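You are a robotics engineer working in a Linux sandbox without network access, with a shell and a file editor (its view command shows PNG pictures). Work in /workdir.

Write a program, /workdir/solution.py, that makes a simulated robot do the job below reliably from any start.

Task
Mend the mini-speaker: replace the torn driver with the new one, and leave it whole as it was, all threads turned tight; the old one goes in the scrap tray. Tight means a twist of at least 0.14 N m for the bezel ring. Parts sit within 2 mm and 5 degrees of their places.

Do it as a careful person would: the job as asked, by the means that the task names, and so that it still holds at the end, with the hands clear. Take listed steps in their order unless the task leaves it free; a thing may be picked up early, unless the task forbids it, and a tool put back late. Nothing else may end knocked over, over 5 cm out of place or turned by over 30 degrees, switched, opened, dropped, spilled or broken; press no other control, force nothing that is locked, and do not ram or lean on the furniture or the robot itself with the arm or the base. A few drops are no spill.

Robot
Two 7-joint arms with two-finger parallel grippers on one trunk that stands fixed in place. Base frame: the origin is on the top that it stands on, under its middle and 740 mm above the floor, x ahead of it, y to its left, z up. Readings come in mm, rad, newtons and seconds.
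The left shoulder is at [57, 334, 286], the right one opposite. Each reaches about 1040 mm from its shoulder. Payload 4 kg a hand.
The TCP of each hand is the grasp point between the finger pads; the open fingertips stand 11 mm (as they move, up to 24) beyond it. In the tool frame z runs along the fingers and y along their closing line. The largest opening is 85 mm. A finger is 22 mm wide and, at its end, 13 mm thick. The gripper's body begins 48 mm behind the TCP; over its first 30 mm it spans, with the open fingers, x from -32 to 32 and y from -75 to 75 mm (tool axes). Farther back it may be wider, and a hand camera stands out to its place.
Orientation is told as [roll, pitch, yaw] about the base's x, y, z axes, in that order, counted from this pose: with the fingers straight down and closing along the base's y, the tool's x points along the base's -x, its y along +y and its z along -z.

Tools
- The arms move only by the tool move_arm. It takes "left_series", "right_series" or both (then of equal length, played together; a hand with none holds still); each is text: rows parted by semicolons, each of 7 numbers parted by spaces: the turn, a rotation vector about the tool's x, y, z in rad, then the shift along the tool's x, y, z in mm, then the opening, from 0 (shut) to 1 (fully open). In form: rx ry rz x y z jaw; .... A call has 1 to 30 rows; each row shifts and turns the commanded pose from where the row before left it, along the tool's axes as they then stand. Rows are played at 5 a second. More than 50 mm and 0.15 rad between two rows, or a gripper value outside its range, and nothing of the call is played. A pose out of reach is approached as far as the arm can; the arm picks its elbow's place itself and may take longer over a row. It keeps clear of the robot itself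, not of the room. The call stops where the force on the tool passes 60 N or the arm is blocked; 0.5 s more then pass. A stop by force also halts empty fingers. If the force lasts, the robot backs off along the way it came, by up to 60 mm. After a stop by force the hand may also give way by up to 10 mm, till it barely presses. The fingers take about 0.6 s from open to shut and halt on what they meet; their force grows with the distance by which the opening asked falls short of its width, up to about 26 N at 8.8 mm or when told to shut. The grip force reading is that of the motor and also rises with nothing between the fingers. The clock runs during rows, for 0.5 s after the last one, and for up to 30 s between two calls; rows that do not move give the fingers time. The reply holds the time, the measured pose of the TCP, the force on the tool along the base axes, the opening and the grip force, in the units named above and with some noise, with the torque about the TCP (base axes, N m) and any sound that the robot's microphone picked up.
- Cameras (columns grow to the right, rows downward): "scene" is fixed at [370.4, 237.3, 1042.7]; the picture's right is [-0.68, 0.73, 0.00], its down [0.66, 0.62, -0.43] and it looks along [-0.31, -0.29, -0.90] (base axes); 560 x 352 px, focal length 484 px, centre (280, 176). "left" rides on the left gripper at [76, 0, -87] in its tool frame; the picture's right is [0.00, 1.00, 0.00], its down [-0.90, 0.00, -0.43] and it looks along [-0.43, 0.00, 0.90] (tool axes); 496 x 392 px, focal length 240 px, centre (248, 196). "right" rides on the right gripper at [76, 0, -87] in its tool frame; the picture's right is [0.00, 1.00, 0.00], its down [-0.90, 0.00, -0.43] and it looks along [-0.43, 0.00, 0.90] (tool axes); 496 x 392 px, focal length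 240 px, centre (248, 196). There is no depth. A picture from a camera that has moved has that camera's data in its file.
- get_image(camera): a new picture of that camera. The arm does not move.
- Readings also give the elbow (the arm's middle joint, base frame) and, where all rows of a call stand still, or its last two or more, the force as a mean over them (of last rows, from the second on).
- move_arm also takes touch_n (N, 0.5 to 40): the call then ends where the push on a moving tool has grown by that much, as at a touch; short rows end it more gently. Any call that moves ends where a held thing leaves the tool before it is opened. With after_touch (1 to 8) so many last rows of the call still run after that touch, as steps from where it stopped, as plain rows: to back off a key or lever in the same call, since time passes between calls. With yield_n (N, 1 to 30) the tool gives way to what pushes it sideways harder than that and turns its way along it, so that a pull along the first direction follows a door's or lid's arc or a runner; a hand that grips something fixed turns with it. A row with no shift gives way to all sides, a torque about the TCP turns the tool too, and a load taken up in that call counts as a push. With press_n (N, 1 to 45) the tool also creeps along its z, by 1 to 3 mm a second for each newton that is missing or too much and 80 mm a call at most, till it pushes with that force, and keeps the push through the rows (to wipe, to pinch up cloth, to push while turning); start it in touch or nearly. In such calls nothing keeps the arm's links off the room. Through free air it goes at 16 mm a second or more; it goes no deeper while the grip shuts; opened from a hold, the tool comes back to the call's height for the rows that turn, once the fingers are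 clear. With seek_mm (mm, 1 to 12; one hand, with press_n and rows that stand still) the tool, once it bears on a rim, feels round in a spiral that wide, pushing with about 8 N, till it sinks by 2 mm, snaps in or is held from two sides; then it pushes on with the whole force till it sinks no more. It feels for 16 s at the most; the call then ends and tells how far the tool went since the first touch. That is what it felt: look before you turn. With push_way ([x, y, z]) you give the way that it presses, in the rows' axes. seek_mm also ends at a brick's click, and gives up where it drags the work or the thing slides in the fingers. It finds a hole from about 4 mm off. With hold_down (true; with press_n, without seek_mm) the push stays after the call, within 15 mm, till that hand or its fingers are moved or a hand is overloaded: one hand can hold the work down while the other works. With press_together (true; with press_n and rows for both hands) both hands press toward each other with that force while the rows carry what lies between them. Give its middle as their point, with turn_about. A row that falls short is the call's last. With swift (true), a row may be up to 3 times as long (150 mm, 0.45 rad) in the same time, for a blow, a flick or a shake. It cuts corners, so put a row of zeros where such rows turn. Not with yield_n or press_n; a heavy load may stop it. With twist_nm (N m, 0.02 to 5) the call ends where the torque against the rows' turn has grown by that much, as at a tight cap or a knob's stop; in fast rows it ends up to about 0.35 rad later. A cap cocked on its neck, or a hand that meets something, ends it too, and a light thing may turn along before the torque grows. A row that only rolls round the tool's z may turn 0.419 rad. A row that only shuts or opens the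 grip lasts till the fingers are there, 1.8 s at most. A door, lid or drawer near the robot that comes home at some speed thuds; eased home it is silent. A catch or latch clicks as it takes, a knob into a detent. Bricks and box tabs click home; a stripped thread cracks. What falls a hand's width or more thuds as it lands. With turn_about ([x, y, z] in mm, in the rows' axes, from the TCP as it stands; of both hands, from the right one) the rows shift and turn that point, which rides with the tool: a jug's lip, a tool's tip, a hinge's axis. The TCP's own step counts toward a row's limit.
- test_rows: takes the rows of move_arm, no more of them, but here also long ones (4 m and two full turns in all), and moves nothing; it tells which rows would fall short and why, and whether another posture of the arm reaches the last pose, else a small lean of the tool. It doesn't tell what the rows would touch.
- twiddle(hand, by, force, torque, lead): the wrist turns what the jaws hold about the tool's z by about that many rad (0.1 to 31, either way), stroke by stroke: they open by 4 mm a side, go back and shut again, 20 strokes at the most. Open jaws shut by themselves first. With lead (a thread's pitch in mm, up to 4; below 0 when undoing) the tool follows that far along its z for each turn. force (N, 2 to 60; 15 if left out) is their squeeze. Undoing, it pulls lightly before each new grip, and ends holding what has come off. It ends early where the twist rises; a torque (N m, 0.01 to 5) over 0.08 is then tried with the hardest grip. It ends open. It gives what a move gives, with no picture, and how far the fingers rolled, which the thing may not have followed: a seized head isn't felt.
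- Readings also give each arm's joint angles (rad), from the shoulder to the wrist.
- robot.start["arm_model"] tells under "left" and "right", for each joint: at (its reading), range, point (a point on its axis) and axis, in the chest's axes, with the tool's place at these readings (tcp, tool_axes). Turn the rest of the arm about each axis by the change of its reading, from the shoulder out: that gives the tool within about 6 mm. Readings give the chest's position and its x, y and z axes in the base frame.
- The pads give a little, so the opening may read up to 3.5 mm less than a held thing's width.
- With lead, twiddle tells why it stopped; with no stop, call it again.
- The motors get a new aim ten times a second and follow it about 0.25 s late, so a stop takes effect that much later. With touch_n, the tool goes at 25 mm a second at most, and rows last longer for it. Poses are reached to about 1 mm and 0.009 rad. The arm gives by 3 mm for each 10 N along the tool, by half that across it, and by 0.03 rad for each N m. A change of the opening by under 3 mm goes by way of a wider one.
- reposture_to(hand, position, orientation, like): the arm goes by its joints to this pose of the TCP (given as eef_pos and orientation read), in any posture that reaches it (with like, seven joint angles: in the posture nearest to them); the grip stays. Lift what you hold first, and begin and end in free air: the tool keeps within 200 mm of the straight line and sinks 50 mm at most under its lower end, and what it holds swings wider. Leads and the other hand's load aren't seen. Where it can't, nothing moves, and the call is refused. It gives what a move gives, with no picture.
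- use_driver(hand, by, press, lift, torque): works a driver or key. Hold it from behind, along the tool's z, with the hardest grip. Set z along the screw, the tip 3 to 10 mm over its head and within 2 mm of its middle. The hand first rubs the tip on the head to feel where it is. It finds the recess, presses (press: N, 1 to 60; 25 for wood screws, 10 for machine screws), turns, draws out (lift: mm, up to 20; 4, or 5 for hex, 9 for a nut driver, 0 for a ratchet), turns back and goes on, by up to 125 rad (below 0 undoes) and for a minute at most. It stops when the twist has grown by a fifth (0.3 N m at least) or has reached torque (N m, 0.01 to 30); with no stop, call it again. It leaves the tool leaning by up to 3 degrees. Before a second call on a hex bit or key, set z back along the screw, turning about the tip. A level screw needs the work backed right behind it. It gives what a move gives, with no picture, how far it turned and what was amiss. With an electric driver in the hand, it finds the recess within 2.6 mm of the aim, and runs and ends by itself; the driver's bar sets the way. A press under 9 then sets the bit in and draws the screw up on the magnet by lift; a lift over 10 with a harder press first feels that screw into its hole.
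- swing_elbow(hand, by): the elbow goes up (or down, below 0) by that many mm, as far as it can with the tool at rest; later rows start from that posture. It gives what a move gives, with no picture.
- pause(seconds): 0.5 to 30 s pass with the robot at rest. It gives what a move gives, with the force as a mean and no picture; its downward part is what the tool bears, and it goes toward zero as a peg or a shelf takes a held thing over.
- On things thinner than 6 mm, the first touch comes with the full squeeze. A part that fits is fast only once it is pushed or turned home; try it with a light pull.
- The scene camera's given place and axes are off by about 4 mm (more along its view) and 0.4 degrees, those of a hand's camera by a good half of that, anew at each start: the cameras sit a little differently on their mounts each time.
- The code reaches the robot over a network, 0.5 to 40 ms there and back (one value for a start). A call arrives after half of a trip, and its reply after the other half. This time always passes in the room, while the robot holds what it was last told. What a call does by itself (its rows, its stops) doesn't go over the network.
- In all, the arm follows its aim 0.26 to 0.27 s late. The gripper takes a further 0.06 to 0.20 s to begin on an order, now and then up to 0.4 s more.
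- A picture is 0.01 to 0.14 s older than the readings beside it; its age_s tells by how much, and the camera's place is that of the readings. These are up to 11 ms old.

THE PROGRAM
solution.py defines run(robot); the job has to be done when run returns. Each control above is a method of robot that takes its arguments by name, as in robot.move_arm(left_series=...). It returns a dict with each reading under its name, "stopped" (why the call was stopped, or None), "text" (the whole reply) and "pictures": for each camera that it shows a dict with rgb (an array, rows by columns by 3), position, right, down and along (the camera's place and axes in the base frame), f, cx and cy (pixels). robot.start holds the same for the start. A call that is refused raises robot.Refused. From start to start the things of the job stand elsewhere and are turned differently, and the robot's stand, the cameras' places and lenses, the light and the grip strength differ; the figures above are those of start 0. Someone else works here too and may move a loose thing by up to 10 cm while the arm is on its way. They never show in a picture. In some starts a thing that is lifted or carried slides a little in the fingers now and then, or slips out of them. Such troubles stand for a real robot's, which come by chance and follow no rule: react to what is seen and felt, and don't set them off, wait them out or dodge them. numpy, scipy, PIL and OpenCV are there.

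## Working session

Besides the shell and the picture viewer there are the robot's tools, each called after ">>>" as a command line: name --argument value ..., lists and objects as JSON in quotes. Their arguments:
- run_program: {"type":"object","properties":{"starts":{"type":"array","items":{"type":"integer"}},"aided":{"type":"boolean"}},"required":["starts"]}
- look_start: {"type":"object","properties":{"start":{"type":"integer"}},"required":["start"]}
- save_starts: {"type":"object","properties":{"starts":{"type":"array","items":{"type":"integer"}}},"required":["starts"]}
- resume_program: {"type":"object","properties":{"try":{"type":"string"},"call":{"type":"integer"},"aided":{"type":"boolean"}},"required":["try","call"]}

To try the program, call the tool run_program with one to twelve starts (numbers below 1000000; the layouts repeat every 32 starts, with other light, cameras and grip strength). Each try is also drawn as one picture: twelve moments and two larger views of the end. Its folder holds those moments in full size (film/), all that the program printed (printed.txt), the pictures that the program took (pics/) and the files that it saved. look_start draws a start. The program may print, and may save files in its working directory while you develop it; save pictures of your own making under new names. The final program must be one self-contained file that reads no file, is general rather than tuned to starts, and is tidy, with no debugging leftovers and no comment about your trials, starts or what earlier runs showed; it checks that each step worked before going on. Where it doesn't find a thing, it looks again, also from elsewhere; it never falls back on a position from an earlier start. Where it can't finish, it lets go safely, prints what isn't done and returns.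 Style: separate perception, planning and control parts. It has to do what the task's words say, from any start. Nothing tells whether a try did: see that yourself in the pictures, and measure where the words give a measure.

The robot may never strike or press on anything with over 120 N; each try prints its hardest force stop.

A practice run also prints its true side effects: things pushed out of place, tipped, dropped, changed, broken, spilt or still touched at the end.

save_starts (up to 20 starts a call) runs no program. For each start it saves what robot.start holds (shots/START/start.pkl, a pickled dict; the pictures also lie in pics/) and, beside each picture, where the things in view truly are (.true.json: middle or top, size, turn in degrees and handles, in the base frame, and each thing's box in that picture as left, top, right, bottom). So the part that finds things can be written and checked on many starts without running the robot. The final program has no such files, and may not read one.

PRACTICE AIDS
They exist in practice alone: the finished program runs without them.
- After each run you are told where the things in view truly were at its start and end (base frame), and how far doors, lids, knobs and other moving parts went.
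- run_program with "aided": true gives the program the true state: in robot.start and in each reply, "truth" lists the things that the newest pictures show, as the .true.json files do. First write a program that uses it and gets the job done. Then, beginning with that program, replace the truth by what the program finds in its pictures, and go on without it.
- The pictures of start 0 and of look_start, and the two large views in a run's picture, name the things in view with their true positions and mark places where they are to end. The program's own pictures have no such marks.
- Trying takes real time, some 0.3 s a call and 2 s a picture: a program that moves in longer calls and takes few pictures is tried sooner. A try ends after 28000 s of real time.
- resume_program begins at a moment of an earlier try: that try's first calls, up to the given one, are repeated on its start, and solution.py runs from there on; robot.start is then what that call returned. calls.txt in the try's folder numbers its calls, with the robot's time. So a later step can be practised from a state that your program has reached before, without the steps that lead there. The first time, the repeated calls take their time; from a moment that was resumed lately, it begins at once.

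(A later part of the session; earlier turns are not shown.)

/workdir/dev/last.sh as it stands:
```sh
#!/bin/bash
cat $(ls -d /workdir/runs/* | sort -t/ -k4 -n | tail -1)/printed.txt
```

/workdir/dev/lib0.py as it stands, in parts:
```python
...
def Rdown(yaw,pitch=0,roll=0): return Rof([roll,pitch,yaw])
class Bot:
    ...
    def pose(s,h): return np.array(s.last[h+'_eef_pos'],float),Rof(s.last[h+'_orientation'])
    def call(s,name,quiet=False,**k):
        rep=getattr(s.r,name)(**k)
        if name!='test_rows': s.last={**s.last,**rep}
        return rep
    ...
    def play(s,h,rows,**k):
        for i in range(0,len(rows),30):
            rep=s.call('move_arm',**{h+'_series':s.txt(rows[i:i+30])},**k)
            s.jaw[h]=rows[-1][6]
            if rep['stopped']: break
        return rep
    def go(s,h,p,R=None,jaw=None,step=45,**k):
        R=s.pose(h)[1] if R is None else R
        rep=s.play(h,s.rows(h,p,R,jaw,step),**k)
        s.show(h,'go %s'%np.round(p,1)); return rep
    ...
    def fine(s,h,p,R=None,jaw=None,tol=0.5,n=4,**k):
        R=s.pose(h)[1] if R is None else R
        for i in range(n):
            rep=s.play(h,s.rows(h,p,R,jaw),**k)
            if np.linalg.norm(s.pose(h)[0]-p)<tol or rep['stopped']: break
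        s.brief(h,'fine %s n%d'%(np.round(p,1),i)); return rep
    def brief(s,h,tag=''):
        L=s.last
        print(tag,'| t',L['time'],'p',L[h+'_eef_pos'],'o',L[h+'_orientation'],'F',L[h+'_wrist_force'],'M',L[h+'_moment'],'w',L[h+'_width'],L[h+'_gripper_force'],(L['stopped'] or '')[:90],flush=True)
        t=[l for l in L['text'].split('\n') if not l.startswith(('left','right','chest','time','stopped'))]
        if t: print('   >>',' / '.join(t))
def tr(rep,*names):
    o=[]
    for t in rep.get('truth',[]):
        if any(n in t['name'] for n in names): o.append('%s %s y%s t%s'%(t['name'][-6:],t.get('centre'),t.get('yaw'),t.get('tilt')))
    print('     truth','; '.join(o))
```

>>> run_program --starts '[8]' --aided true

```text
start 8: the program ran to its end; ended at 73 s after 50 calls; force stops 0; side effects: none; picture: runs/009_start8/film.png
truly, at the start (base frame, mm): mini-speaker body middle [149.0, -36.0, 27.0], turned -46.0 degrees; new driver middle [130.0, -205.0, 14.0], turned 173.0 degrees; mesh cap middle [149.0, -36.0, 68.0], turned -46.0 degrees; bezel ring middle [149.0, -36.0, 61.0], turned -46.0 degrees; torn driver middle [149.0, -36.0, 53.0], turned -46.0 degrees; can scrap top [120.0, 110.0, 4.0], turned -90.0 degrees; leaflet middle [418.0, -31.0, 133.0], turned -87.0 degrees; lid middle [550.0, -480.0, 153.0], turned -70.0 degrees; penetrating oil can middle [550.0, -480.0, 81.0], turned -70.0 degrees; glue bottle middle [550.0, 320.0, 88.0], turned -90.0 degrees
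truly, at the end (base frame, mm): mini-speaker body middle [148.0, -38.0, 27.0], turned -44.0 degrees; new driver middle [130.0, -205.0, 14.0], turned 173.0 degrees; mesh cap middle [148.0, -39.0, 68.0], turned -43.0 degrees; bezel ring middle [148.0, -38.0, 61.0], turned -18.0 degrees; torn driver middle [148.0, -38.0, 53.0], turned -44.0 degrees; can scrap top [120.0, 110.0, 4.0], turned -90.0 degrees; scrap tray middle [120.0, 110.0, 14.0], turned -90.0 degrees; leaflet middle [418.0, -31.0, 133.0], turned -87.0 degrees; lid middle [550.0, -480.0, 153.0], turned -70.0 degrees; penetrating oil can middle [550.0, -480.0, 81.0], turned -70.0 degrees; cross screwdriver middle [250.0, 369.0, 101.0], turned -90.0 degrees
F [-0.1, 2.5, 17.9] M [0.05, 0.07, -0.03] w 58.6 30.4 
press | t 38.4 p [149.6, -37.5, 73.2] o [0.002, 0.0, -0.204] F [-1.1, 3.3, 17.8] M [0.05, 0.03, -0.03] w 58.6 30.4 
press | t 39.9 p [149.8, -37.3, 71.5] o [0.0, 0.0, -0.204] F [-0.2, 1.0, 17.6] M [0.06, 0.03, -0.06] w 58.6 30.7 
press | t 41.4 p [149.9, -37.4, 69.7] o [0.0, 0.0, -0.204] F [-0.7, 3.1, 17.8] M [0.04, 0.06, -0.04] w 58.6 31.1 
unload | t 44.0 p [149.8, -37.1, 69.8] o [0.0, 0.0, -0.202] F [0.5, -2.3, 3.5] M [-0.11, -0.06, -0.01] w 58.6 31.1 
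go [149 -36 105] | t 45.9 p [149.7, -36.0, 102.5] o [0.0, 0.0, 0.002] F [0.0, -0.8, 0.9] M [0.04, 0.01, -0.01] w 77.0 g 0.1 q [1.183, 0.473, -0.192, 2.028, 0.141, 0.654, 1.672] stop None
fine [149. -36. 101.] n2 | t 48.6 p [148.8, -36.2, 101.4] o [0.0, 0.0, 0.0] F [-0.1, 0.3, -0.3] M [-0.02, -0.03, -0.03] w 48.9 0.0 
touch | t 50.8 p [148.1, -35.7, 97.1] o [0.0, 0.0, 0.0] F [0.2, 0.7, 0.4] M [-0.02, 0.01, -0.02] w 48.9 0.7 stopped in row 8 (left hand): the force on the tool changed by as much as was asked; the c
press | t 52.7 p [148.4, -36.1, 96.8] o [0.002, 0.0, 0.0] F [-1.4, 2.0, 9.6] M [0.1, 0.04, 0.0] w 49.6 2.1 
press | t 54.6 p [148.3, -36.8, 96.1] o [0.005, -0.001, 0.0] F [-1.2, 3.3, 16.1] M [0.23, -0.01, -0.01] w 50.9 5.0 
press | t 56.6 p [148.3, -37.3, 95.7] o [0.007, -0.002, 0.0] F [-1.0, 3.9, 24.9] M [0.43, 0.01, 0.02] w 51.4 7.5 
press | t 58.5 p [148.4, -38.1, 95.5] o [0.012, -0.005, 0.0] F [-2.6, 4.5, 35.1] M [0.57, 0.1, 0.01] w 52.6 11.5 
turn | t 59.9 p [148.5, -38.1, 95.7] o [0.01, -0.009, 0.024] F [-0.2, 5.6, 33.5] M [0.66, 0.04, -0.02] w 52.3 10.5 
turn | t 61.2 p [148.7, -38.5, 95.5] o [0.014, -0.004, 0.057] F [-2.9, 5.2, 35.9] M [0.6, 0.13, -0.07] w 52.6 12.1 
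turn | t 62.5 p [148.7, -38.6, 95.5] o [0.014, -0.007, 0.082] F [-0.8, 6.4, 35.8] M [0.71, 0.1, -0.02] w 52.6 11.8 
turn | t 63.9 p [148.6, -38.1, 95.7] o [0.007, -0.007, 0.119] F [-1.3, 3.7, 33.7] M [0.54, 0.08, 0.0] w 52.6 10.7 
turn | t 65.2 p [148.6, -38.6, 95.6] o [0.012, -0.007, 0.145] F [0.3, 4.0, 33.0] M [0.59, 0.12, -0.04] w 52.6 10.4 
turn | t 66.5 p [148.6, -38.5, 95.6] o [0.008, -0.007, 0.173] F [-0.1, 4.7, 34.9] M [0.62, 0.13, -0.03] w 52.6 10.4 
turn | t 68.7 p [148.6, -38.5, 95.6] o [0.007, -0.005, 0.324] F [-0.9, 5.0, 33.9] M [0.54, 0.17, -0.04] w 52.6 10.1 
turn | t 70.8 p [148.8, -38.8, 95.7] o [0.009, 0.0, 0.478] F [-0.7, 4.9, 33.2] M [0.52, 0.23, -0.05] w 52.6 10.2 
     truth r body [148.0, -38.0, 27.0] y-44.0 t0; l ring [148.0, -38.0, 61.0] y-18.0 t0
```

```bash
cd /workdir; dev/last.sh | head -n -18
```

```text
go [300  13 361] | t 1.5 p [300.6, 11.7, 361.3] o [0.0, -0.002, 0.0] F [-0.4, 0.0, 0.9] M [-0.02, 0.0, -0.01] w 85.2 g 0.1 q [0.798, 0.211, -0.159, 1.447, 0.035, 1.484, 2.187] stop None
go [149 -36 120] | t 3.6 p [146.3, -35.4, 118.8] o [0.002, 0.0, 0.0] F [0.3, -0.3, 0.4] M [-0.01, 0.0, 0.0] w 85.2 g 0.1 q [1.168, 0.44, -0.223, 2.011, 0.148, 0.707, 1.658] stop None
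fine [149. -36.  76.] n3 | t 7.1 p [148.6, -35.8, 76.3] o [-0.007, -0.002, 0.0] F [0.4, 0.1, -0.5] M [0.0, 0.0, 0.01] w 76.5 0.0 
shut | t 8.8 p [149.0, -35.7, 76.7] o [-0.007, 0.005, 0.003] F [-0.3, 1.2, 0.5] M [0.01, -0.02, 0.01] w 58.3 30.1 
press | t 10.3 p [149.0, -35.8, 76.7] o [-0.009, 0.005, 0.003] F [0.4, 1.8, 5.0] M [0.08, 0.02, 0.04] w 58.3 31.0 
press | t 11.8 p [148.9, -35.9, 76.6] o [-0.007, 0.003, 0.003] F [0.6, 3.8, 9.0] M [0.13, 0.02, 0.01] w 58.3 30.4 
press | t 13.3 p [149.0, -36.1, 76.6] o [-0.007, 0.005, 0.002] F [-1.0, 4.0, 12.6] M [0.19, 0.04, -0.01] w 58.3 30.3 
press | t 14.9 p [149.1, -36.3, 76.5] o [-0.007, 0.005, 0.002] F [-0.3, 5.2, 19.1] M [0.24, 0.06, 0.0] w 58.3 30.7 
press | t 16.4 p [149.2, -36.5, 76.3] o [-0.005, 0.003, 0.002] F [-2.3, 5.7, 23.2] M [0.27, 0.05, 0.0] w 58.3 31.1 
press | t 18.0 p [149.3, -36.9, 74.5] o [-0.005, 0.001, 0.0] F [-1.5, 4.3, 22.6] M [0.29, 0.04, -0.01] w 58.3 30.9 
press | t 19.5 p [149.3, -37.2, 71.3] o [-0.009, 0.0, 0.0] F [-0.9, 3.2, 18.6] M [0.18, -0.02, -0.01] w 58.3 30.9 
press | t 21.0 p [149.4, -37.4, 67.0] o [-0.009, 0.002, -0.002] F [-0.4, 2.8, 16.9] M [0.12, 0.04, -0.05] w 58.3 30.1 
unload | t 24.1 p [148.8, -36.4, 67.3] o [-0.007, 0.004, 0.002] F [0.1, 0.3, -0.4] M [-0.01, -0.02, 0.0] w 58.3 30.5 
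fine [149. -36.  76.] n3 | t 29.0 p [149.7, -36.6, 76.4] o [0.007, 0.003, -0.203] F [0.1, 0.7, 0.1] M [-0.02, -0.01, 0.01] w 76.4 0.1 
shut | t 30.7 p [149.3, -36.7, 76.3] o [0.003, 0.003, -0.202] F [0.0, -0.3, 0.1] M [-0.02, 0.02, 0.0] w 58.6 30.4 
press | t 32.2 p [149.2, -36.6, 76.3] o [0.003, 0.002, -0.202] F [0.0, -0.8, 4.7] M [0.03, 0.0, -0.02] w 58.6 30.6 
press | t 33.8 p [149.3, -36.7, 76.3] o [0.003, 0.003, -0.202] F [0.4, 1.9, 10.2] M [0.01, 0.06, -0.04] w 58.6 30.6 
press | t 35.3 p [149.4, -36.8, 76.2] o [0.003, 0.003, -0.204] F [-1.0, 2.6, 15.0] M [0.08, 0.11, -0.02] w 58.6 30.9 
press | t 36.8 p [149.4, -37.0, 75.2] o [0.002, 0.0, -0.204] F [-0.1, 2.5, 17.9] M [0.05, 0.07, -0.03] w 58.6 30.4 
press | t 38.4 p [149.6, -37.5, 73.2] o [0.002, 0.0, -0.204] F [-1.1, 3.3, 17.8] M [0.05, 0.03, -0.03] w 58.6 30.4 
press | t 39.9 p [149.8, -37.3, 71.5] o [0.0, 0.0, -0.204] F [-0.2, 1.0, 17.6] M [0.06, 0.03, -0.06] w 58.6 30.7 
```

```bash
cd /workdir; cat > dev/t6.py <<'E'
def run(robot):
    b=Bot(robot); h='left'
    b.go(h,[300,13,361])
    C=np.array([149,-36,0.])
    j=49/85
    b.go(h,[149,-36,120],Rdown(-1.2),jaw=j)
    b.fine(h,C+[0,0,101],Rdown(-1.2),jaw=j)
    r=b.play(h,[[0,0,0,0,0,1,j]]*10,touch_n=3); b.brief(h,'touch')
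    r=b.play(h,[[0,0,0,0,0,2,j]]*8+[[0,0,0,0,0,0,j]]*3); b.brief(h,'press')
    o=[]
    for i in range(16):
        r=b.play(h,[[0,0,-0.004,0,0,0,j]]+[[0,0,0,0,0,0,j]]*3); o.append((b.last[h+'_orientation'][2],b.last[h+'_moment'][2],b.last[h+'_wrist_force'][2]))
    print(o)
    r=b.play(h,[[0,0,0,0,0,-4,j]]*6)
    r=b.call('get_image',camera=h); tr(r,'body','ring')
    b.play(h,[[0,0,0,0,0,0,0.9]]); z=73
    for s in range(8):
        r=b.call('get_image',camera='scene'); tr(r,'body','ring')
        for t in r['truth']:
            if 'body' in t['name']: C[:2]=t['centre'][:2]
        b.fine(h,C+[0,0,z],Rdown(-1.2))
        r=b.play(h,[[0,0,0,0,0,0,0]]); 
        r=b.play(h,[[0,0,0,0,0,1.5,0]]*2+[[0]*7]*2); b.brief(h,'press')
        for i in range(2):
            r=b.play(h,[[0,0,-0.2,0,0,-0.05,0]]*8); b.brief(h,'turn')
        r=b.play(h,[[0,0,0,0,0,-2,0]]+[[0]*7]*2); 
        z=b.pose(h)[0][2]
        r=b.play(h,[[0,0,0,0,0,0,0.9]]); 
        r=b.play(h,[[0,0,0.4,0,0,0,0.9]]*8); 
E
cat dev/lib0.py dev/t6.py > solution.py
```

```text
(no output)
```

>>> run_program --starts '[8]' --aided true

```text
start 8: the program ran to its end; ended at 155 s after 114 calls; force stops 0; side effects: none; picture: runs/010_start8/film.png
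truly, at the start (base frame, mm): mini-speaker body middle [149.0, -36.0, 27.0], turned -46.0 degrees; new driver middle [130.0, -205.0, 14.0], turned 173.0 degrees; mesh cap middle [149.0, -36.0, 68.0], turned -46.0 degrees; bezel ring middle [149.0, -36.0, 61.0], turned -46.0 degrees; torn driver middle [149.0, -36.0, 53.0], turned -46.0 degrees; can scrap top [120.0, 110.0, 4.0], turned -90.0 degrees; leaflet middle [418.0, -31.0, 133.0], turned -87.0 degrees; lid middle [550.0, -480.0, 153.0], turned -70.0 degrees; penetrating oil can middle [550.0, -480.0, 81.0], turned -70.0 degrees; glue bottle middle [550.0, 320.0, 88.0], turned -90.0 degrees
truly, at the end (base frame, mm): mini-speaker body middle [146.0, -39.0, 27.0], turned -7.0 degrees; new driver middle [130.0, -205.0, 14.0], turned 173.0 degrees; mesh cap middle [147.0, -39.0, 68.0], turned -6.0 degrees; bezel ring middle [146.0, -39.0, 64.0], turned -18.0 degrees; torn driver middle [147.0, -39.0, 53.0], turned -6.0 degrees; can scrap top [120.0, 110.0, 4.0], turned -90.0 degrees; scrap tray middle [120.0, 110.0, 14.0], turned -90.0 degrees; leaflet middle [418.0, -31.0, 133.0], turned -87.0 degrees; lid middle [550.0, -480.0, 153.0], turned -70.0 degrees; penetrating oil can middle [550.0, -480.0, 81.0], turned -70.0 degrees; cross screwdriver middle [250.0, 369.0, 101.0], turned -90.0 degrees
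-40.7, 79.0] o [0.002, 0.004, 0.395] F [0.7, 2.2, 6.9] M [-0.02, 0.01, -0.04] w 58.6 30.9 
turn | t 89.7 p [148.9, -40.4, 79.4] o [0.002, 0.003, 1.995] F [-2.1, -1.1, 8.0] M [0.08, -0.01, -0.05] w 58.6 30.4 
     truth r body [149.0, -41.0, 27.0] y-17.0 t0; l ring [149.0, -41.0, 64.0] y-31.0 t0
fine [149.  -41.   79.5] n2 | t 97.5 p [149.1, -40.7, 79.6] o [0.004, 0.003, -1.201] F [0.8, -0.3, 0.3] M [0.01, -0.03, 0.01] w 77.0 0.1 
press | t 100.5 p [148.8, -40.4, 79.7] o [0.005, 0.002, -1.201] F [0.3, 2.9, 8.1] M [0.07, 0.03, -0.01] w 58.9 30.8 
turn | t 102.7 p [149.0, -42.5, 79.9] o [0.0, -0.003, 0.402] F [0.0, -0.4, 5.3] M [0.1, 0.02, -0.04] w 58.9 31.1 
turn | t 104.8 p [150.6, -40.5, 79.9] o [0.0, -0.002, 2.0] F [1.6, 1.3, 5.9] M [0.07, 0.1, -0.05] w 58.9 30.9 
     truth r body [149.0, -39.0, 27.0] y-10.0 t0; l ring [149.0, -39.0, 64.0] y153.0 t0
fine [149.  -39.   79.8] n0 | t 111.4 p [148.7, -38.7, 80.0] o [0.0, -0.002, -1.199] F [0.1, 0.6, 0.0] M [0.01, -0.01, 0.0] w 77.4 0.0 
press | t 114.4 p [148.4, -39.1, 80.0] o [0.0, -0.003, -1.192] F [1.0, 1.0, 6.4] M [0.03, 0.09, 0.03] w 58.5 31.0 
turn | t 116.5 p [148.2, -39.7, 80.2] o [-0.002, -0.007, 0.403] F [-1.1, 0.0, 4.6] M [0.0, 0.02, -0.03] w 58.5 30.8 
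turn | t 118.7 p [148.9, -39.5, 80.0] o [-0.005, -0.004, 2.007] F [1.8, 0.6, 5.9] M [0.03, 0.03, -0.03] w 58.5 31.1 
     truth r body [148.0, -38.0, 27.0] y-9.0 t0; l ring [148.0, -38.0, 64.0] y-24.0 t0
fine [148.  -38.   80.3] n3 | t 127.2 p [147.8, -37.8, 80.1] o [-0.003, 0.003, -1.198] F [-1.3, -0.3, 0.1] M [0.01, 0.04, 0.03] w 76.8 0.0 
press | t 130.2 p [147.7, -37.7, 80.2] o [-0.003, 0.003, -1.196] F [1.0, -0.6, 6.7] M [0.07, 0.01, -0.02] w 58.2 31.0 
turn | t 132.4 p [147.5, -38.0, 80.2] o [-0.005, 0.003, 0.402] F [1.3, -2.1, 7.0] M [0.08, -0.01, 0.0] w 58.2 30.6 
turn | t 134.5 p [147.9, -38.2, 80.3] o [0.003, 0.005, 2.005] F [0.8, -0.5, 2.5] M [-0.02, -0.01, -0.03] w 58.2 30.9 
     truth r body [147.0, -38.0, 27.0] y-9.0 t0; l ring [147.0, -37.0, 64.0] y160.0 t0
fine [147.  -38.   81.2] n1 | t 141.8 p [146.8, -38.1, 81.4] o [0.0, -0.007, -1.197] F [-0.1, 0.6, 0.7] M [-0.02, 0.01, -0.02] w 77.0 0.0 
press | t 144.8 p [147.2, -38.3, 81.5] o [-0.005, -0.007, -1.199] F [-2.2, 1.3, 10.4] M [0.05, 0.09, 0.0] w 58.7 31.2 
turn | t 147.1 p [147.1, -38.0, 81.3] o [-0.004, 0.002, 0.4] F [1.8, 1.3, 7.1] M [0.1, -0.02, 0.0] w 58.7 30.4 
turn | t 149.2 p [146.1, -38.8, 81.3] o [-0.002, 0.004, 2.0] F [0.0, 0.0, 4.1] M [0.06, -0.08, 0.02] w 58.7 30.8
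```

```bash
cd /workdir; dev/last.sh | head -n -20 | grep -v ^fine
```

```text
go [300  13 361] | t 1.5 p [300.7, 11.5, 361.6] o [0.0, -0.002, 0.0] F [-0.4, 0.0, 1.0] M [-0.02, 0.0, -0.01] w 85.2 g 0.1 q [0.798, 0.211, -0.159, 1.445, 0.035, 1.485, 2.185] stop None
go [149 -36 120] | t 4.0 p [146.7, -33.6, 116.7] o [0.002, 0.002, -1.204] F [-0.2, -0.3, 0.1] M [0.03, 0.0, 0.01] w 49.2 g 0.0 q [1.045, 0.463, -0.389, 2.014, 0.264, 0.714, 2.749] stop None
touch | t 8.8 p [150.1, -38.0, 96.9] o [0.0, -0.007, -1.203] F [-0.2, -0.6, 1.0] M [-0.01, 0.02, 0.0] w 49.2 0.4 stopped in row 7 (left hand): the force on the tool changed by as much as was asked; the c
press | t 11.5 p [149.5, -38.7, 95.7] o [0.005, -0.009, -1.203] F [-0.8, 4.6, 33.6] M [0.23, -0.14, 0.06] w 52.3 11.0 
[(-1.203, 0.03, 33.7), (-1.198, -0.06, 35.0), (-1.196, -0.01, 34.1), (-1.19, -0.07, 34.4), (-1.189, 0.0, 33.6), (-1.185, -0.06, 33.9), (-1.18, -0.08, 33.6), (-1.176, -0.01, 34.4), (-1.171, -0.07, 33.8), (-1.169, -0.02, 33.1), (-1.166, -0.08, 33.9), (-1.164, -0.04, 31.7), (-1.159, -0.09, 33.4), (-1.154, -0.08, 31.8), (-1.15, -0.15, 31.2), (-1.145, -0.11, 30.8)]
     truth r body [149.0, -39.0, 27.0] y-44.0 t0; l ring [149.0, -39.0, 61.0] y-44.0 t0
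     truth r body [149.0, -39.0, 27.0] y-44.0 t0; l ring [149.0, -39.0, 61.0] y-44.0 t0
press | t 41.2 p [149.4, -38.9, 74.3] o [-0.005, 0.0, -1.195] F [0.1, 1.5, 8.9] M [0.07, 0.09, -0.02] w 58.5 30.9 
turn | t 43.3 p [149.3, -40.0, 74.8] o [-0.007, -0.002, 0.399] F [1.0, -0.8, 4.5] M [0.08, -0.01, -0.05] w 58.5 30.8 
turn | t 45.5 p [149.4, -40.3, 75.1] o [-0.003, 0.004, 2.002] F [1.9, -0.5, 6.4] M [0.21, -0.21, 0.01] w 58.5 31.0 
     truth r body [150.0, -40.0, 27.0] y-27.0 t0; l ring [150.0, -40.0, 62.0] y140.0 t0
press | t 56.4 p [150.2, -41.1, 75.9] o [-0.003, 0.005, -1.199] F [0.3, 1.5, 6.8] M [0.09, 0.04, 0.03] w 58.6 30.9 
turn | t 58.6 p [149.9, -40.9, 76.3] o [-0.004, 0.004, 0.398] F [-1.7, 0.7, 7.1] M [-0.03, 0.19, 0.01] w 58.6 30.6 
turn | t 60.7 p [149.3, -42.4, 77.1] o [0.005, 0.003, 2.0] F [-2.1, -2.5, 6.6] M [-0.05, -0.11, -0.03] w 58.6 31.2 
     truth r body [150.0, -41.0, 27.0] y-22.0 t0; l ring [150.0, -41.0, 62.0] y-37.0 t0
press | t 69.6 p [150.2, -41.0, 77.3] o [0.005, 0.002, -1.197] F [0.6, -0.4, 7.0] M [0.08, 0.03, 0.01] w 58.5 30.7 
turn | t 71.7 p [150.2, -41.3, 77.6] o [0.004, 0.003, 0.398] F [-0.1, -0.2, 7.1] M [0.09, 0.06, 0.02] w 58.5 30.6 
turn | t 73.8 p [150.5, -40.9, 77.9] o [0.002, 0.002, 1.999] F [1.5, 0.3, 2.8] M [0.0, 0.04, 0.0] w 58.5 30.8 
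     truth r body [150.0, -40.0, 27.0] y-21.0 t0; l ring [150.0, -40.0, 63.0] y146.0 t0
press | t 85.5 p [150.5, -40.4, 78.6] o [0.0, -0.002, -1.199] F [0.5, 2.2, 9.8] M [0.07, 0.0, -0.03] w 58.6 30.1 
turn | t 87.6 p [150.1, -40.7, 79.0] o [0.002, 0.004, 0.395] F [0.7, 2.2, 6.9] M [-0.02, 0.01, -0.04] w 58.6 30.9 
turn | t 89.7 p [148.9, -40.4, 79.4] o [0.002, 0.003, 1.995] F [-2.1, -1.1, 8.0] M [0.08, -0.01, -0.05] w 58.6 30.4 
```

```bash
cd /workdir; cat > dev/t7.py <<'E'
def run(robot):
    b=Bot(robot); h='left'
    T={t['name']:t for t in robot.start['truth']}
    C=np.array(T['mini-speaker body']['centre'])*[1,1,0]
    j=49/85
    b.go(h,[280,0,361],Rdown(0.0))
    b.go(h,C+[0,0,120],Rdown(1.5),jaw=j)
    b.fine(h,C+[0,0,101],Rdown(1.5),jaw=j)
    r=b.play(h,[[0,0,0,0,0,1,j]]*10,touch_n=3); b.brief(h,'touch')
    r=b.play(h,[[0,0,0,0,0,2,j]]*8+[[0,0,0,0,0,0,j]]*3); b.brief(h,'press')
    r=b.call('get_image',camera=h); tr(r,'body','ring')
    for sg,N in((-1,4),(1,6),(-1,6)):
      for k in range(N):
        o=[]
        for i in range(5):
            r=b.play(h,[[0,0,0.01*sg,0,0,0,j]]+[[0,0,0,0,0,0,j]]*2); o.append((b.last[h+'_orientation'][2],b.last[h+'_moment'][2]))
        r=b.call('get_image',camera=h); print(o,b.last[h+'_wrist_force'][2],[t['yaw'] for t in r['truth'] if 'body' in t['name'] or 'ring' in t['name']])
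        if sg>0 and o[-1][1]>0.27: break
    r=b.play(h,[[0,0,0,0,0,-4,j]]*6)
E
cat dev/lib0.py dev/t7.py > solution.py
```

```text
(no output)
```

>>> run_program --starts '[8,3]' --aided true

```text
start 8: the program ran to its end; ended at 105 s after 106 calls; force stops 0; side effects: none; picture: runs/011_start8/film.png
truly, at the start (base frame, mm): mini-speaker body middle [149.0, -36.0, 27.0], turned -46.0 degrees; new driver middle [130.0, -205.0, 14.0], turned 173.0 degrees; mesh cap middle [149.0, -36.0, 68.0], turned -46.0 degrees; bezel ring middle [149.0, -36.0, 61.0], turned -46.0 degrees; torn driver middle [149.0, -36.0, 53.0], turned -46.0 degrees; can scrap top [120.0, 110.0, 4.0], turned -90.0 degrees; leaflet middle [418.0, -31.0, 133.0], turned -87.0 degrees; lid middle [550.0, -480.0, 153.0], turned -70.0 degrees; penetrating oil can middle [550.0, -480.0, 81.0], turned -70.0 degrees; glue bottle middle [550.0, 320.0, 88.0], turned -90.0 degrees
truly, at the end (base frame, mm): mini-speaker body middle [149.0, -39.0, 27.0], turned -41.0 degrees; new driver middle [130.0, -205.0, 14.0], turned 173.0 degrees; mesh cap middle [149.0, -39.0, 68.0], turned -41.0 degrees; bezel ring middle [149.0, -39.0, 61.0], turned -33.0 degrees; torn driver middle [149.0, -39.0, 53.0], turned -41.0 degrees; can scrap top [120.0, 110.0, 4.0], turned -90.0 degrees; scrap tray middle [120.0, 110.0, 14.0], turned -90.0 degrees; leaflet middle [418.0, -31.0, 133.0], turned -87.0 degrees; lid middle [550.0, -480.0, 153.0], turned -70.0 degrees; penetrating oil can middle [550.0, -480.0, 81.0], turned -70.0 degrees; cross screwdriver middle [250.0, 369.0, 101.0], turned -90.0 degrees
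go [280   0 361] | t 1.7 p [282.7, -1.2, 360.4] o [0.0, -0.002, 0.0] F [-0.4, 0.0, 0.9] M [-0.02, 0.0, -0.01] w 85.2 g 0.1 q [0.841, 0.213, -0.175, 1.449, 0.038, 1.482, 2.128] stop None
go [149. -36. 120.] | t 4.5 p [146.6, -34.7, 120.3] o [0.002, -0.002, 1.505] F [-0.1, -0.5, 0.5] M [0.05, 0.01, 0.01] w 49.2 g 0.0 q [1.34, 0.421, 0.009, 2.018, -0.007, 0.705, 0.309] stop None
fine [149. -36. 101.] n3 | t 7.4 p [149.4, -36.3, 100.4] o [0.003, -0.005, 1.503] F [0.1, -0.4, -0.2] M [0.01, 0.02, -0.01] w 49.2 0.0 
touch | t 9.3 p [150.6, -37.3, 97.1] o [0.004, -0.007, 1.503] F [-0.9, -0.3, 0.5] M [-0.01, -0.04, 0.02] w 49.2 0.2 stopped in row 7 (left hand): the force on the tool changed by as much as was asked; the c
press | t 12.1 p [150.1, -37.7, 95.7] o [-0.003, -0.002, 1.498] F [-0.4, 5.8, 33.8] M [0.17, -0.02, 0.04] w 52.6 10.5 
     truth r body [149.0, -37.0, 27.0] y-47.0 t0; l ring [149.0, -37.0, 61.0] y-47.0 t0
[(1.504, -0.07), (1.509, -0.1), (1.524, -0.15), (1.531, -0.13), (1.543, -0.14)] 33.9 [-45.0, -44.0]
[(1.551, -0.11), (1.564, -0.16), (1.569, -0.11), (1.583, -0.15), (1.594, -0.11)] 32.9 [-43.0, -41.0]
[(1.599, -0.14), (1.611, -0.17), (1.623, -0.16), (1.63, -0.13), (1.642, -0.2)] 32.7 [-41.0, -39.0]
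[(1.647, -0.17), (1.661, -0.17), (1.675, -0.15), (1.679, -0.2), (1.692, -0.16)] 32.9 [-40.0, -36.0]
[(1.691, 0.0), (1.686, 0.17), (1.674, 0.18), (1.669, 0.15), (1.656, 0.19)] 32.2 [-41.0, -38.0]
[(1.644, 0.13), (1.637, 0.13), (1.627, 0.13), (1.613, 0.14), (1.607, 0.18)] 32.8 [-42.0, -41.0]
[(1.595, 0.16), (1.583, 0.14), (1.569, 0.21), (1.564, 0.17), (1.552, 0.22)] 32.1 [-44.0, -44.0]
[(1.546, 0.22), (1.537, 0.2), (1.526, 0.19), (1.515, 0.22), (1.507, 0.17)] 31.9 [-46.0, -46.0]
[(1.496, 0.2), (1.485, 0.16), (1.475, 0.22), (1.464, 0.19), (1.454, 0.2)] 31.8 [-47.0, -47.0]
[(1.442, 0.21), (1.436, 0.14), (1.426, 0.25), (1.414, 0.21), (1.402, 0.22)] 29.0 [-49.0, -50.0]
[(1.405, 0.06), (1.41, -0.15), (1.422, -0.19), (1.435, -0.15), (1.438, -0.17)] 28.6 [-48.0, -47.0]
[(1.452, -0.14), (1.463, -0.15), (1.471, -0.14), (1.483, -0.22), (1.488, -0.23)] 31.0 [-47.0, -45.0]
[(1.501, -0.15), (1.513, -0.17), (1.519, -0.13), (1.531, -0.14), (1.543, -0.19)] 31.1 [-45.0, -42.0]
[(1.548, -0.22), (1.562, -0.19), (1.574, -0.2), (1.577, -0.13), (1.59, -0.16)] 31.9 [-44.0, -39.0]
[(1.6, -0.16), (1.614, -0.19), (1.62, -0.16), (1.63, -0.18), (1.644, -0.16)] 29.0 [-43.0, -36.0]
[(1.649, -0.14), (1.663, -0.15), (1.669, -0.17), (1.682, -0.19), (1.687, -0.25)] 29.6 [-41.0, -33.0]

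start 3: the program ran to its end; ended at 107 s after 106 calls; force stops 0; side effects: can bezel is still touched; picture: runs/011_start3/film.png
truly, at the start (base frame, mm): mini-speaker body middle [127.0, -137.0, 27.0], turned -114.0 degrees; new driver middle [214.0, -43.0, 14.0], turned 87.0 degrees; mesh cap middle [127.0, -137.0, 68.0], turned -114.0 degrees; bezel ring middle [127.0, -137.0, 61.0], turned -114.0 degrees; torn driver middle [127.0, -137.0, 53.0], turned -114.0 degrees; can scrap top [120.0, 110.0, 4.0], turned -90.0 degrees; lid middle [550.0, -480.0, 153.0], turned -70.0 degrees; leaflet middle [445.0, 13.0, 133.0], turned -106.0 degrees; penetrating oil can middle [550.0, -480.0, 81.0], turned -70.0 degrees; glue bottle middle [550.0, 320.0, 88.0], turned -90.0 degrees
truly, at the end (base frame, mm): mini-speaker body middle [127.0, -138.0, 27.0], turned -111.0 degrees; new driver middle [214.0, -43.0, 14.0], turned 87.0 degrees; mesh cap middle [128.0, -137.0, 68.0], turned -111.0 degrees; bezel ring middle [127.0, -138.0, 61.0], turned -102.0 degrees; torn driver middle [128.0, -137.0, 53.0], turned -111.0 degrees; can scrap top [120.0, 110.0, 4.0], turned -90.0 degrees; lid middle [550.0, -480.0, 153.0], turned -70.0 degrees; scrap tray middle [120.0, 110.0, 14.0], turned -90.0 degrees; penetrating oil can middle [550.0, -480.0, 81.0], turned -70.0 degrees; leaflet middle [445.0, 13.0, 133.0], turned -106.0 degrees
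59.6] o [0.0, -0.004, 0.0] F [-0.4, 0.2, 0.3] M [0.03, 0.01, 0.01] w 85.2 g 0.0 q [0.911, 0.199, -0.093, 1.466, 0.021, 1.475, 2.138] stop None
go [ 127. -137.  120.] | t 4.3 p [127.5, -136.8, 121.8] o [0.005, -0.005, 1.501] F [-0.5, 0.6, 0.3] M [-0.02, -0.04, -0.02] w 49.3 g 0.1 q [1.508, 0.59, 0.133, 1.689, -0.101, 0.874, 0.307] stop None
fine [ 127. -137.  101.] n3 | t 7.3 p [126.9, -137.7, 100.1] o [-0.002, -0.007, 1.499] F [0.6, -0.5, 0.5] M [-0.01, 0.02, -0.05] w 49.3 0.0 
touch | t 8.9 p [126.9, -137.9, 97.0] o [-0.002, -0.007, 1.501] F [0.6, -0.8, 1.3] M [0.0, 0.05, 0.04] w 49.3 0.0 stopped in row 6 (left hand): the force on the tool changed by as much as was asked; the c
press | t 11.7 p [127.3, -138.4, 95.9] o [-0.001, -0.002, 1.499] F [0.2, 6.5, 28.5] M [0.19, 0.09, -0.04] w 51.6 8.0 
     truth r body [127.0, -138.0, 27.0] y-114.0 t0; l ring [127.0, -138.0, 61.0] y-114.0 t0
[(1.506, -0.06), (1.515, -0.12), (1.532, -0.1), (1.538, -0.06), (1.543, -0.11)] 28.8 [-113.0, -113.0]
[(1.557, -0.13), (1.56, -0.12), (1.574, -0.14), (1.587, -0.11), (1.592, -0.1)] 26.3 [-112.0, -112.0]
[(1.604, -0.14), (1.618, -0.16), (1.623, -0.12), (1.635, -0.14), (1.642, -0.2)] 27.3 [-110.0, -109.0]
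[(1.655, -0.08), (1.66, -0.1), (1.674, -0.11), (1.688, -0.18), (1.693, -0.15)] 26.4 [-109.0, -106.0]
[(1.693, 0.01), (1.686, 0.11), (1.679, 0.11), (1.665, 0.08), (1.66, 0.13)] 26.2 [-110.0, -108.0]
[(1.645, 0.14), (1.641, 0.09), (1.627, 0.1), (1.615, 0.1), (1.609, 0.11)] 26.7 [-111.0, -111.0]
[(1.595, 0.14), (1.588, 0.11), (1.574, 0.08), (1.568, 0.12), (1.553, 0.16)] 24.8 [-112.0, -112.0]
[(1.546, 0.09), (1.54, 0.16), (1.527, 0.18), (1.513, 0.12), (1.506, 0.16)] 26.0 [-114.0, -114.0]
[(1.499, 0.3), (1.487, 0.16), (1.475, 0.1), (1.468, 0.12), (1.456, 0.15)] 25.7 [-116.0, -116.0]
[(1.448, 0.17), (1.436, 0.14), (1.43, 0.18), (1.415, 0.16), (1.408, 0.21)] 25.7 [-118.0, -118.0]
[(1.412, -0.04), (1.417, -0.09), (1.421, -0.12), (1.433, -0.14), (1.445, -0.11)] 26.6 [-117.0, -116.0]
[(1.457, -0.15), (1.462, -0.17), (1.475, -0.08), (1.489, -0.1), (1.492, -0.09)] 26.5 [-116.0, -114.0]
[(1.505, -0.1), (1.518, -0.11), (1.526, -0.12), (1.538, -0.15), (1.543, -0.12)] 25.9 [-115.0, -111.0]
[(1.555, -0.14), (1.567, -0.15), (1.574, -0.18), (1.586, -0.11), (1.599, -0.09)] 25.9 [-114.0, -108.0]
[(1.604, -0.11), (1.614, -0.09), (1.627, -0.07), (1.634, -0.15), (1.646, -0.12)] 26.0 [-113.0, -105.0]
[(1.653, -0.13), (1.665, -0.12), (1.672, -0.14), (1.686, -0.07), (1.691, -0.1)] 24.9 [-112.0, -103.0]
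```

```bash
cd /workdir; head -12 runs/011_start8/calls.txt; cat > dev/t8.py <<'E'
def run(robot):
    b=Bot(robot); h='left'; j=49/85
    def yaws():
        r=b.call('get_image',camera=h); return [(t['centre'][:2],t['yaw']) for t in r['truth'] if 'body' in t['name'] or 'ring' in t['name']]
    for sg,N in((-1,6),(1,9),(-1,7)):
      for k in range(N):
        r=b.play(h,[[0,0,0.1*sg,0,0,0,j]]+[[0,0,0,0,0,0,j]]*2)
        print(sg,b.last[h+'_orientation'][2],b.last[h+'_moment'],b.last[h+'_wrist_force'],yaws())
    r=b.play(h,[[0,0,0,0,0,-4,j]]*6)
E
cat dev/lib0.py dev/t8.py > solution.py
```

```text
1 1.7 s move_arm
2 4.5 s move_arm
3 5.2 s move_arm
4 6.0 s move_arm
5 6.7 s move_arm
6 7.4 s move_arm
7 9.3 s move_arm
8 12.1 s move_arm
9 12.1 s get_image
10 13.2 s move_arm
11 14.3 s move_arm
12 15.5 s move_arm
```

>>> resume_program --try "runs/011_start8" --call 8 --aided true

```text
start 8: the program ran to its end; ended at 39 s after 45 calls; force stops 0; side effects: none; picture: runs/012_start8/film.png
truly, at the start (base frame, mm): mini-speaker body middle [149.0, -36.0, 27.0], turned -46.0 degrees; new driver middle [130.0, -205.0, 14.0], turned 173.0 degrees; mesh cap middle [149.0, -36.0, 68.0], turned -46.0 degrees; bezel ring middle [149.0, -36.0, 61.0], turned -46.0 degrees; torn driver middle [149.0, -36.0, 53.0], turned -46.0 degrees; can scrap top [120.0, 110.0, 4.0], turned -90.0 degrees; leaflet middle [418.0, -31.0, 133.0], turned -87.0 degrees; lid middle [550.0, -480.0, 153.0], turned -70.0 degrees; penetrating oil can middle [550.0, -480.0, 81.0], turned -70.0 degrees; glue bottle middle [550.0, 320.0, 88.0], turned -90.0 degrees
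truly, at the end (base frame, mm): mini-speaker body middle [149.0, -37.0, 27.0], turned -56.0 degrees; new driver middle [130.0, -205.0, 14.0], turned 173.0 degrees; mesh cap middle [149.0, -36.0, 68.0], turned -56.0 degrees; bezel ring middle [149.0, -37.0, 61.0], turned -19.0 degrees; torn driver middle [149.0, -37.0, 53.0], turned -56.0 degrees; can scrap top [120.0, 110.0, 4.0], turned -90.0 degrees; scrap tray middle [120.0, 110.0, 14.0], turned -90.0 degrees; leaflet middle [418.0, -31.0, 133.0], turned -87.0 degrees; lid middle [550.0, -480.0, 153.0], turned -70.0 degrees; penetrating oil can middle [550.0, -480.0, 81.0], turned -70.0 degrees; cross screwdriver middle [250.0, 369.0, 101.0], turned -90.0 degrees
-1 1.595 [0.15, -0.09, -0.15] [-0.5, 6.0, 34.1] [([149.0, -37.0], -46.0), ([149.0, -37.0], -41.0)]
-1 1.693 [0.18, 0.03, -0.14] [-0.8, 6.4, 33.5] [([149.0, -38.0], -45.0), ([149.0, -38.0], -36.0)]
-1 1.796 [0.2, 0.02, -0.12] [-1.5, 6.5, 34.6] [([149.0, -38.0], -45.0), ([149.0, -38.0], -30.0)]
-1 1.892 [0.19, -0.06, -0.07] [-1.4, 3.5, 33.4] [([149.0, -38.0], -45.0), ([149.0, -38.0], -25.0)]
-1 1.993 [0.27, -0.09, -0.01] [-1.8, 5.9, 33.9] [([149.0, -38.0], -44.0), ([149.0, -38.0], -19.0)]
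-1 2.094 [0.32, -0.2, 0.02] [-1.0, 6.1, 34.4] [([149.0, -38.0], -44.0), ([149.0, -38.0], -13.0)]
1 2.005 [0.2, -0.11, 0.04] [-1.7, 5.7, 34.1] [([149.0, -38.0], -44.0), ([149.0, -38.0], -19.0)]
1 1.903 [0.25, -0.07, 0.09] [-1.6, 6.1, 34.3] [([149.0, -39.0], -44.0), ([149.0, -39.0], -24.0)]
1 1.805 [0.24, -0.18, 0.13] [0.0, 4.6, 32.9] [([149.0, -39.0], -45.0), ([149.0, -39.0], -30.0)]
1 1.704 [0.15, -0.06, 0.13] [0.0, 5.3, 32.9] [([149.0, -39.0], -45.0), ([149.0, -39.0], -36.0)]
1 1.606 [0.18, 0.08, 0.18] [-0.9, 3.8, 33.4] [([149.0, -39.0], -45.0), ([149.0, -39.0], -41.0)]
1 1.506 [0.17, 0.1, 0.19] [-1.3, 3.1, 32.4] [([149.0, -39.0], -46.0), ([149.0, -39.0], -46.0)]
1 1.407 [0.1, 0.27, 0.33] [-1.5, 0.2, 31.2] [([149.0, -39.0], -46.0), ([149.0, -39.0], -46.0)]
1 1.307 [0.12, 0.14, 0.22] [-1.3, 0.1, 29.5] [([150.0, -39.0], -52.0), ([150.0, -39.0], -52.0)]
1 1.211 [0.1, 0.06, 0.24] [-1.2, -1.0, 28.9] [([150.0, -39.0], -57.0), ([150.0, -39.0], -57.0)]
-1 1.29 [0.07, 0.11, -0.23] [-0.5, 0.4, 29.6] [([150.0, -39.0], -57.0), ([150.0, -39.0], -53.0)]
-1 1.388 [0.07, 0.04, -0.16] [0.0, -1.0, 29.2] [([150.0, -39.0], -57.0), ([150.0, -39.0], -47.0)]
-1 1.494 [0.09, 0.01, -0.17] [-0.4, 0.2, 28.8] [([150.0, -39.0], -56.0), ([150.0, -39.0], -41.0)]
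-1 1.595 [0.06, 0.04, -0.07] [-1.3, -0.6, 29.5] [([150.0, -39.0], -56.0), ([150.0, -39.0], -35.0)]
-1 1.693 [0.06, 0.06, -0.09] [0.3, 0.6, 31.5] [([150.0, -39.0], -56.0), ([150.0, -39.0], -30.0)]
-1 1.798 [0.13, 0.03, -0.04] [0.2, -0.2, 30.9] [([150.0, -39.0], -56.0), ([150.0, -39.0], -24.0)]
-1 1.895 [0.09, -0.01, -0.02] [1.1, -0.5, 28.4] [([150.0, -39.0], -56.0), ([150.0, -39.0], -18.0)]
```

```bash
cd /workdir; tail -16 runs/009_start8/calls.txt | head -10; sed -i 's/for sg,N in((-1,6),(1,9),(-1,7)):/print(yaws())\n    for sg,N in((-1,6),(1,9),(-1,7)):/' dev/t8.py; cat dev/lib0.py dev/t8.py > solution.py
```

```text
35 48.6 s move_arm
36 50.8 s move_arm
37 52.7 s move_arm
38 54.6 s move_arm
39 56.6 s move_arm
40 58.5 s move_arm
41 59.9 s move_arm
42 61.2 s move_arm
43 62.5 s move_arm
44 63.9 s move_arm
```

>>> resume_program --try "runs/009_start8" --call 40 --aided true

```text
start 8: the program ran to its end; ended at 85 s after 46 calls; force stops 0; side effects: none; picture: runs/013_start8/film.png
truly, at the start (base frame, mm): mini-speaker body middle [149.0, -36.0, 27.0], turned -46.0 degrees; new driver middle [130.0, -205.0, 14.0], turned 173.0 degrees; mesh cap middle [149.0, -36.0, 68.0], turned -46.0 degrees; bezel ring middle [149.0, -36.0, 61.0], turned -46.0 degrees; torn driver middle [149.0, -36.0, 53.0], turned -46.0 degrees; can scrap top [120.0, 110.0, 4.0], turned -90.0 degrees; leaflet middle [418.0, -31.0, 133.0], turned -87.0 degrees; lid middle [550.0, -480.0, 153.0], turned -70.0 degrees; penetrating oil can middle [550.0, -480.0, 81.0], turned -70.0 degrees; glue bottle middle [550.0, 320.0, 88.0], turned -90.0 degrees
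truly, at the end (base frame, mm): mini-speaker body middle [151.0, -40.0, 27.0], turned -53.0 degrees; new driver middle [130.0, -205.0, 14.0], turned 173.0 degrees; mesh cap middle [151.0, -41.0, 68.0], turned -52.0 degrees; bezel ring middle [151.0, -40.0, 61.0], turned -15.0 degrees; torn driver middle [151.0, -40.0, 53.0], turned -52.0 degrees; can scrap top [120.0, 110.0, 4.0], turned -90.0 degrees; scrap tray middle [120.0, 110.0, 14.0], turned -90.0 degrees; leaflet middle [418.0, -31.0, 133.0], turned -87.0 degrees; lid middle [550.0, -480.0, 153.0], turned -70.0 degrees; penetrating oil can middle [550.0, -480.0, 81.0], turned -70.0 degrees; cross screwdriver middle [250.0, 369.0, 101.0], turned -90.0 degrees
[([150.0, -37.0], -45.0), ([150.0, -37.0], -45.0)]
-1 0.093 [0.64, 0.1, -0.13] [-0.4, 4.5, 37.2] [([150.0, -37.0], -44.0), ([150.0, -37.0], -39.0)]
-1 0.189 [0.62, 0.1, -0.14] [-0.9, 5.6, 36.8] [([150.0, -37.0], -44.0), ([150.0, -37.0], -34.0)]
-1 0.293 [0.62, 0.19, -0.14] [-0.4, 6.1, 36.4] [([150.0, -37.0], -44.0), ([150.0, -37.0], -28.0)]
-1 0.396 [0.5, 0.2, -0.09] [1.1, 5.0, 34.7] [([150.0, -38.0], -43.0), ([150.0, -38.0], -22.0)]
-1 0.494 [0.63, 0.26, 0.0] [-0.8, 6.0, 36.1] [([150.0, -38.0], -43.0), ([150.0, -38.0], -16.0)]
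-1 0.597 [0.41, 0.18, 0.02] [0.5, 6.0, 34.5] [([150.0, -38.0], -43.0), ([150.0, -38.0], -11.0)]
1 0.504 [0.48, 0.18, 0.03] [0.3, 5.9, 36.2] [([150.0, -38.0], -43.0), ([150.0, -38.0], -16.0)]
1 0.4 [0.48, 0.14, 0.03] [2.1, 4.1, 34.7] [([150.0, -38.0], -43.0), ([150.0, -38.0], -22.0)]
1 0.3 [0.48, 0.17, 0.12] [-0.9, 3.0, 33.3] [([150.0, -38.0], -44.0), ([150.0, -38.0], -28.0)]
1 0.204 [0.53, 0.13, 0.12] [-1.0, 4.8, 33.1] [([150.0, -38.0], -44.0), ([150.0, -38.0], -33.0)]
1 0.103 [0.54, 0.08, 0.16] [-1.1, 3.9, 33.1] [([150.0, -38.0], -44.0), ([150.0, -38.0], -39.0)]
1 0.003 [0.49, 0.02, 0.2] [-1.2, 4.7, 33.5] [([150.0, -39.0], -44.0), ([150.0, -39.0], -44.0)]
1 -0.096 [0.4, 0.09, 0.26] [-2.6, 4.2, 32.9] [([150.0, -39.0], -46.0), ([150.0, -39.0], -46.0)]
1 -0.19 [0.31, 0.06, 0.29] [-1.3, 3.7, 33.2] [([151.0, -40.0], -51.0), ([151.0, -40.0], -51.0)]
1 -0.293 [0.29, -0.07, 0.27] [-0.9, 2.9, 33.9] [([151.0, -40.0], -54.0), ([151.0, -40.0], -54.0)]
-1 -0.215 [0.22, -0.03, -0.17] [-0.4, 2.2, 32.2] [([151.0, -41.0], -54.0), ([151.0, -41.0], -49.0)]
-1 -0.112 [0.24, -0.01, -0.16] [-0.1, 2.0, 31.1] [([151.0, -41.0], -53.0), ([151.0, -41.0], -44.0)]
-1 -0.01 [0.22, 0.06, -0.13] [0.0, 2.6, 31.6] [([151.0, -41.0], -53.0), ([151.0, -41.0], -38.0)]
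-1 0.094 [0.22, -0.02, -0.12] [-0.9, 3.3, 30.7] [([151.0, -41.0], -53.0), ([151.0, -41.0], -32.0)]
-1 0.196 [0.14, 0.08, -0.01] [-1.8, 2.2, 30.4] [([151.0, -41.0], -53.0), ([151.0, -41.0], -26.0)]
-1 0.297 [0.05, 0.01, -0.02] [0.5, 1.7, 30.3] [([151.0, -41.0], -53.0), ([151.0, -41.0], -20.0)]
-1 0.397 [0.09, 0.0, -0.02] [-0.7, 1.6, 33.2] [([151.0, -41.0], -53.0), ([151.0, -41.0], -15.0)]
```

```bash
cd /workdir; cat > dev/t9.py <<'E'
def run(robot):
    b=Bot(robot); h='left'
    def look(*n):
        r=b.call('get_image',camera=h); tr(r,'body','ring','cap','driver'); return {t['name']:np.array(t['centre'])*[1,1,0] for t in r['truth'] if 'centre' in t}
    R=Rdown(0)
    Z=lambda z:np.array([0,0,z])
    def pick(C,z,zup,jaw=0.9):
        b.go(h,C+Z(zup),R,jaw=jaw); b.fine(h,C+Z(z),R)
        b.play(h,[[0,0,0,0,0,0,0]]); b.brief(h,'shut')
        b.play(h,[[0,0,0,0,0,-3,0]]*4+[[0]*7]*3); b.brief(h,'lift')
        b.go(h,C+Z(zup),R); 
    def put(C,z,zup,jaw=0.8,f=4):
        b.go(h,C+Z(zup),R); b.fine(h,C+Z(z),R)
        b.play(h,[[0,0,0,0,0,1.5,0]]*20,touch_n=f); b.brief(h,'touch')
        b.play(h,[[0,0,0,0,0,0,jaw]]); b.go(h,C+Z(zup),R)
    b.go(h,[146,-39,125],R,jaw=0.9)
    C=look()['mini-speaker body']
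    pick(C,76,125); look()
    A=np.array([230,-110,0.]); B=np.array([230,-30,0.])
    put(A,36,125,0.9); look()
    b.go(h,C+Z(115)+[30,0,0],R); C=look()['mini-speaker body']
    pick(C,87,115); look()
    put(B,32,115); look()
    b.go(h,C+Z(115)+[30,0,0],R); C=look()['mini-speaker body']
    pick(C,77,115); look()
    put(np.array([120,110,0.]),50,115); look()
    b.go(h,C+Z(115)+[30,0,0],R); C=look()['mini-speaker body']
    b.go(h,[150,-205,115],R); N=look()['new driver']
    pick(N,38,115); look()
    b.go(h,C+Z(115),R); look()
    put(C,97,115); look()
    b.go(h,B+Z(115)+[30,0,0],R); N=look()['mesh cap']
    pick(N,24,115); look()
    b.go(h,C+Z(115),R); look()
    put(C,95,115); look()
    b.go(h,A+Z(125)+[0,0,0],R); N=look()['bezel ring']
    pick(N,27,125); look()
    b.go(h,C+Z(125),R); look()
    b.fine(h,C+Z(105),R)
    b.play(h,[[0,0,0,0,0,1.5,0]]*25,touch_n=4); b.brief(h,'touch'); look()
E
cat dev/lib0.py dev/t9.py > solution.py
```

```text
(no output)
```

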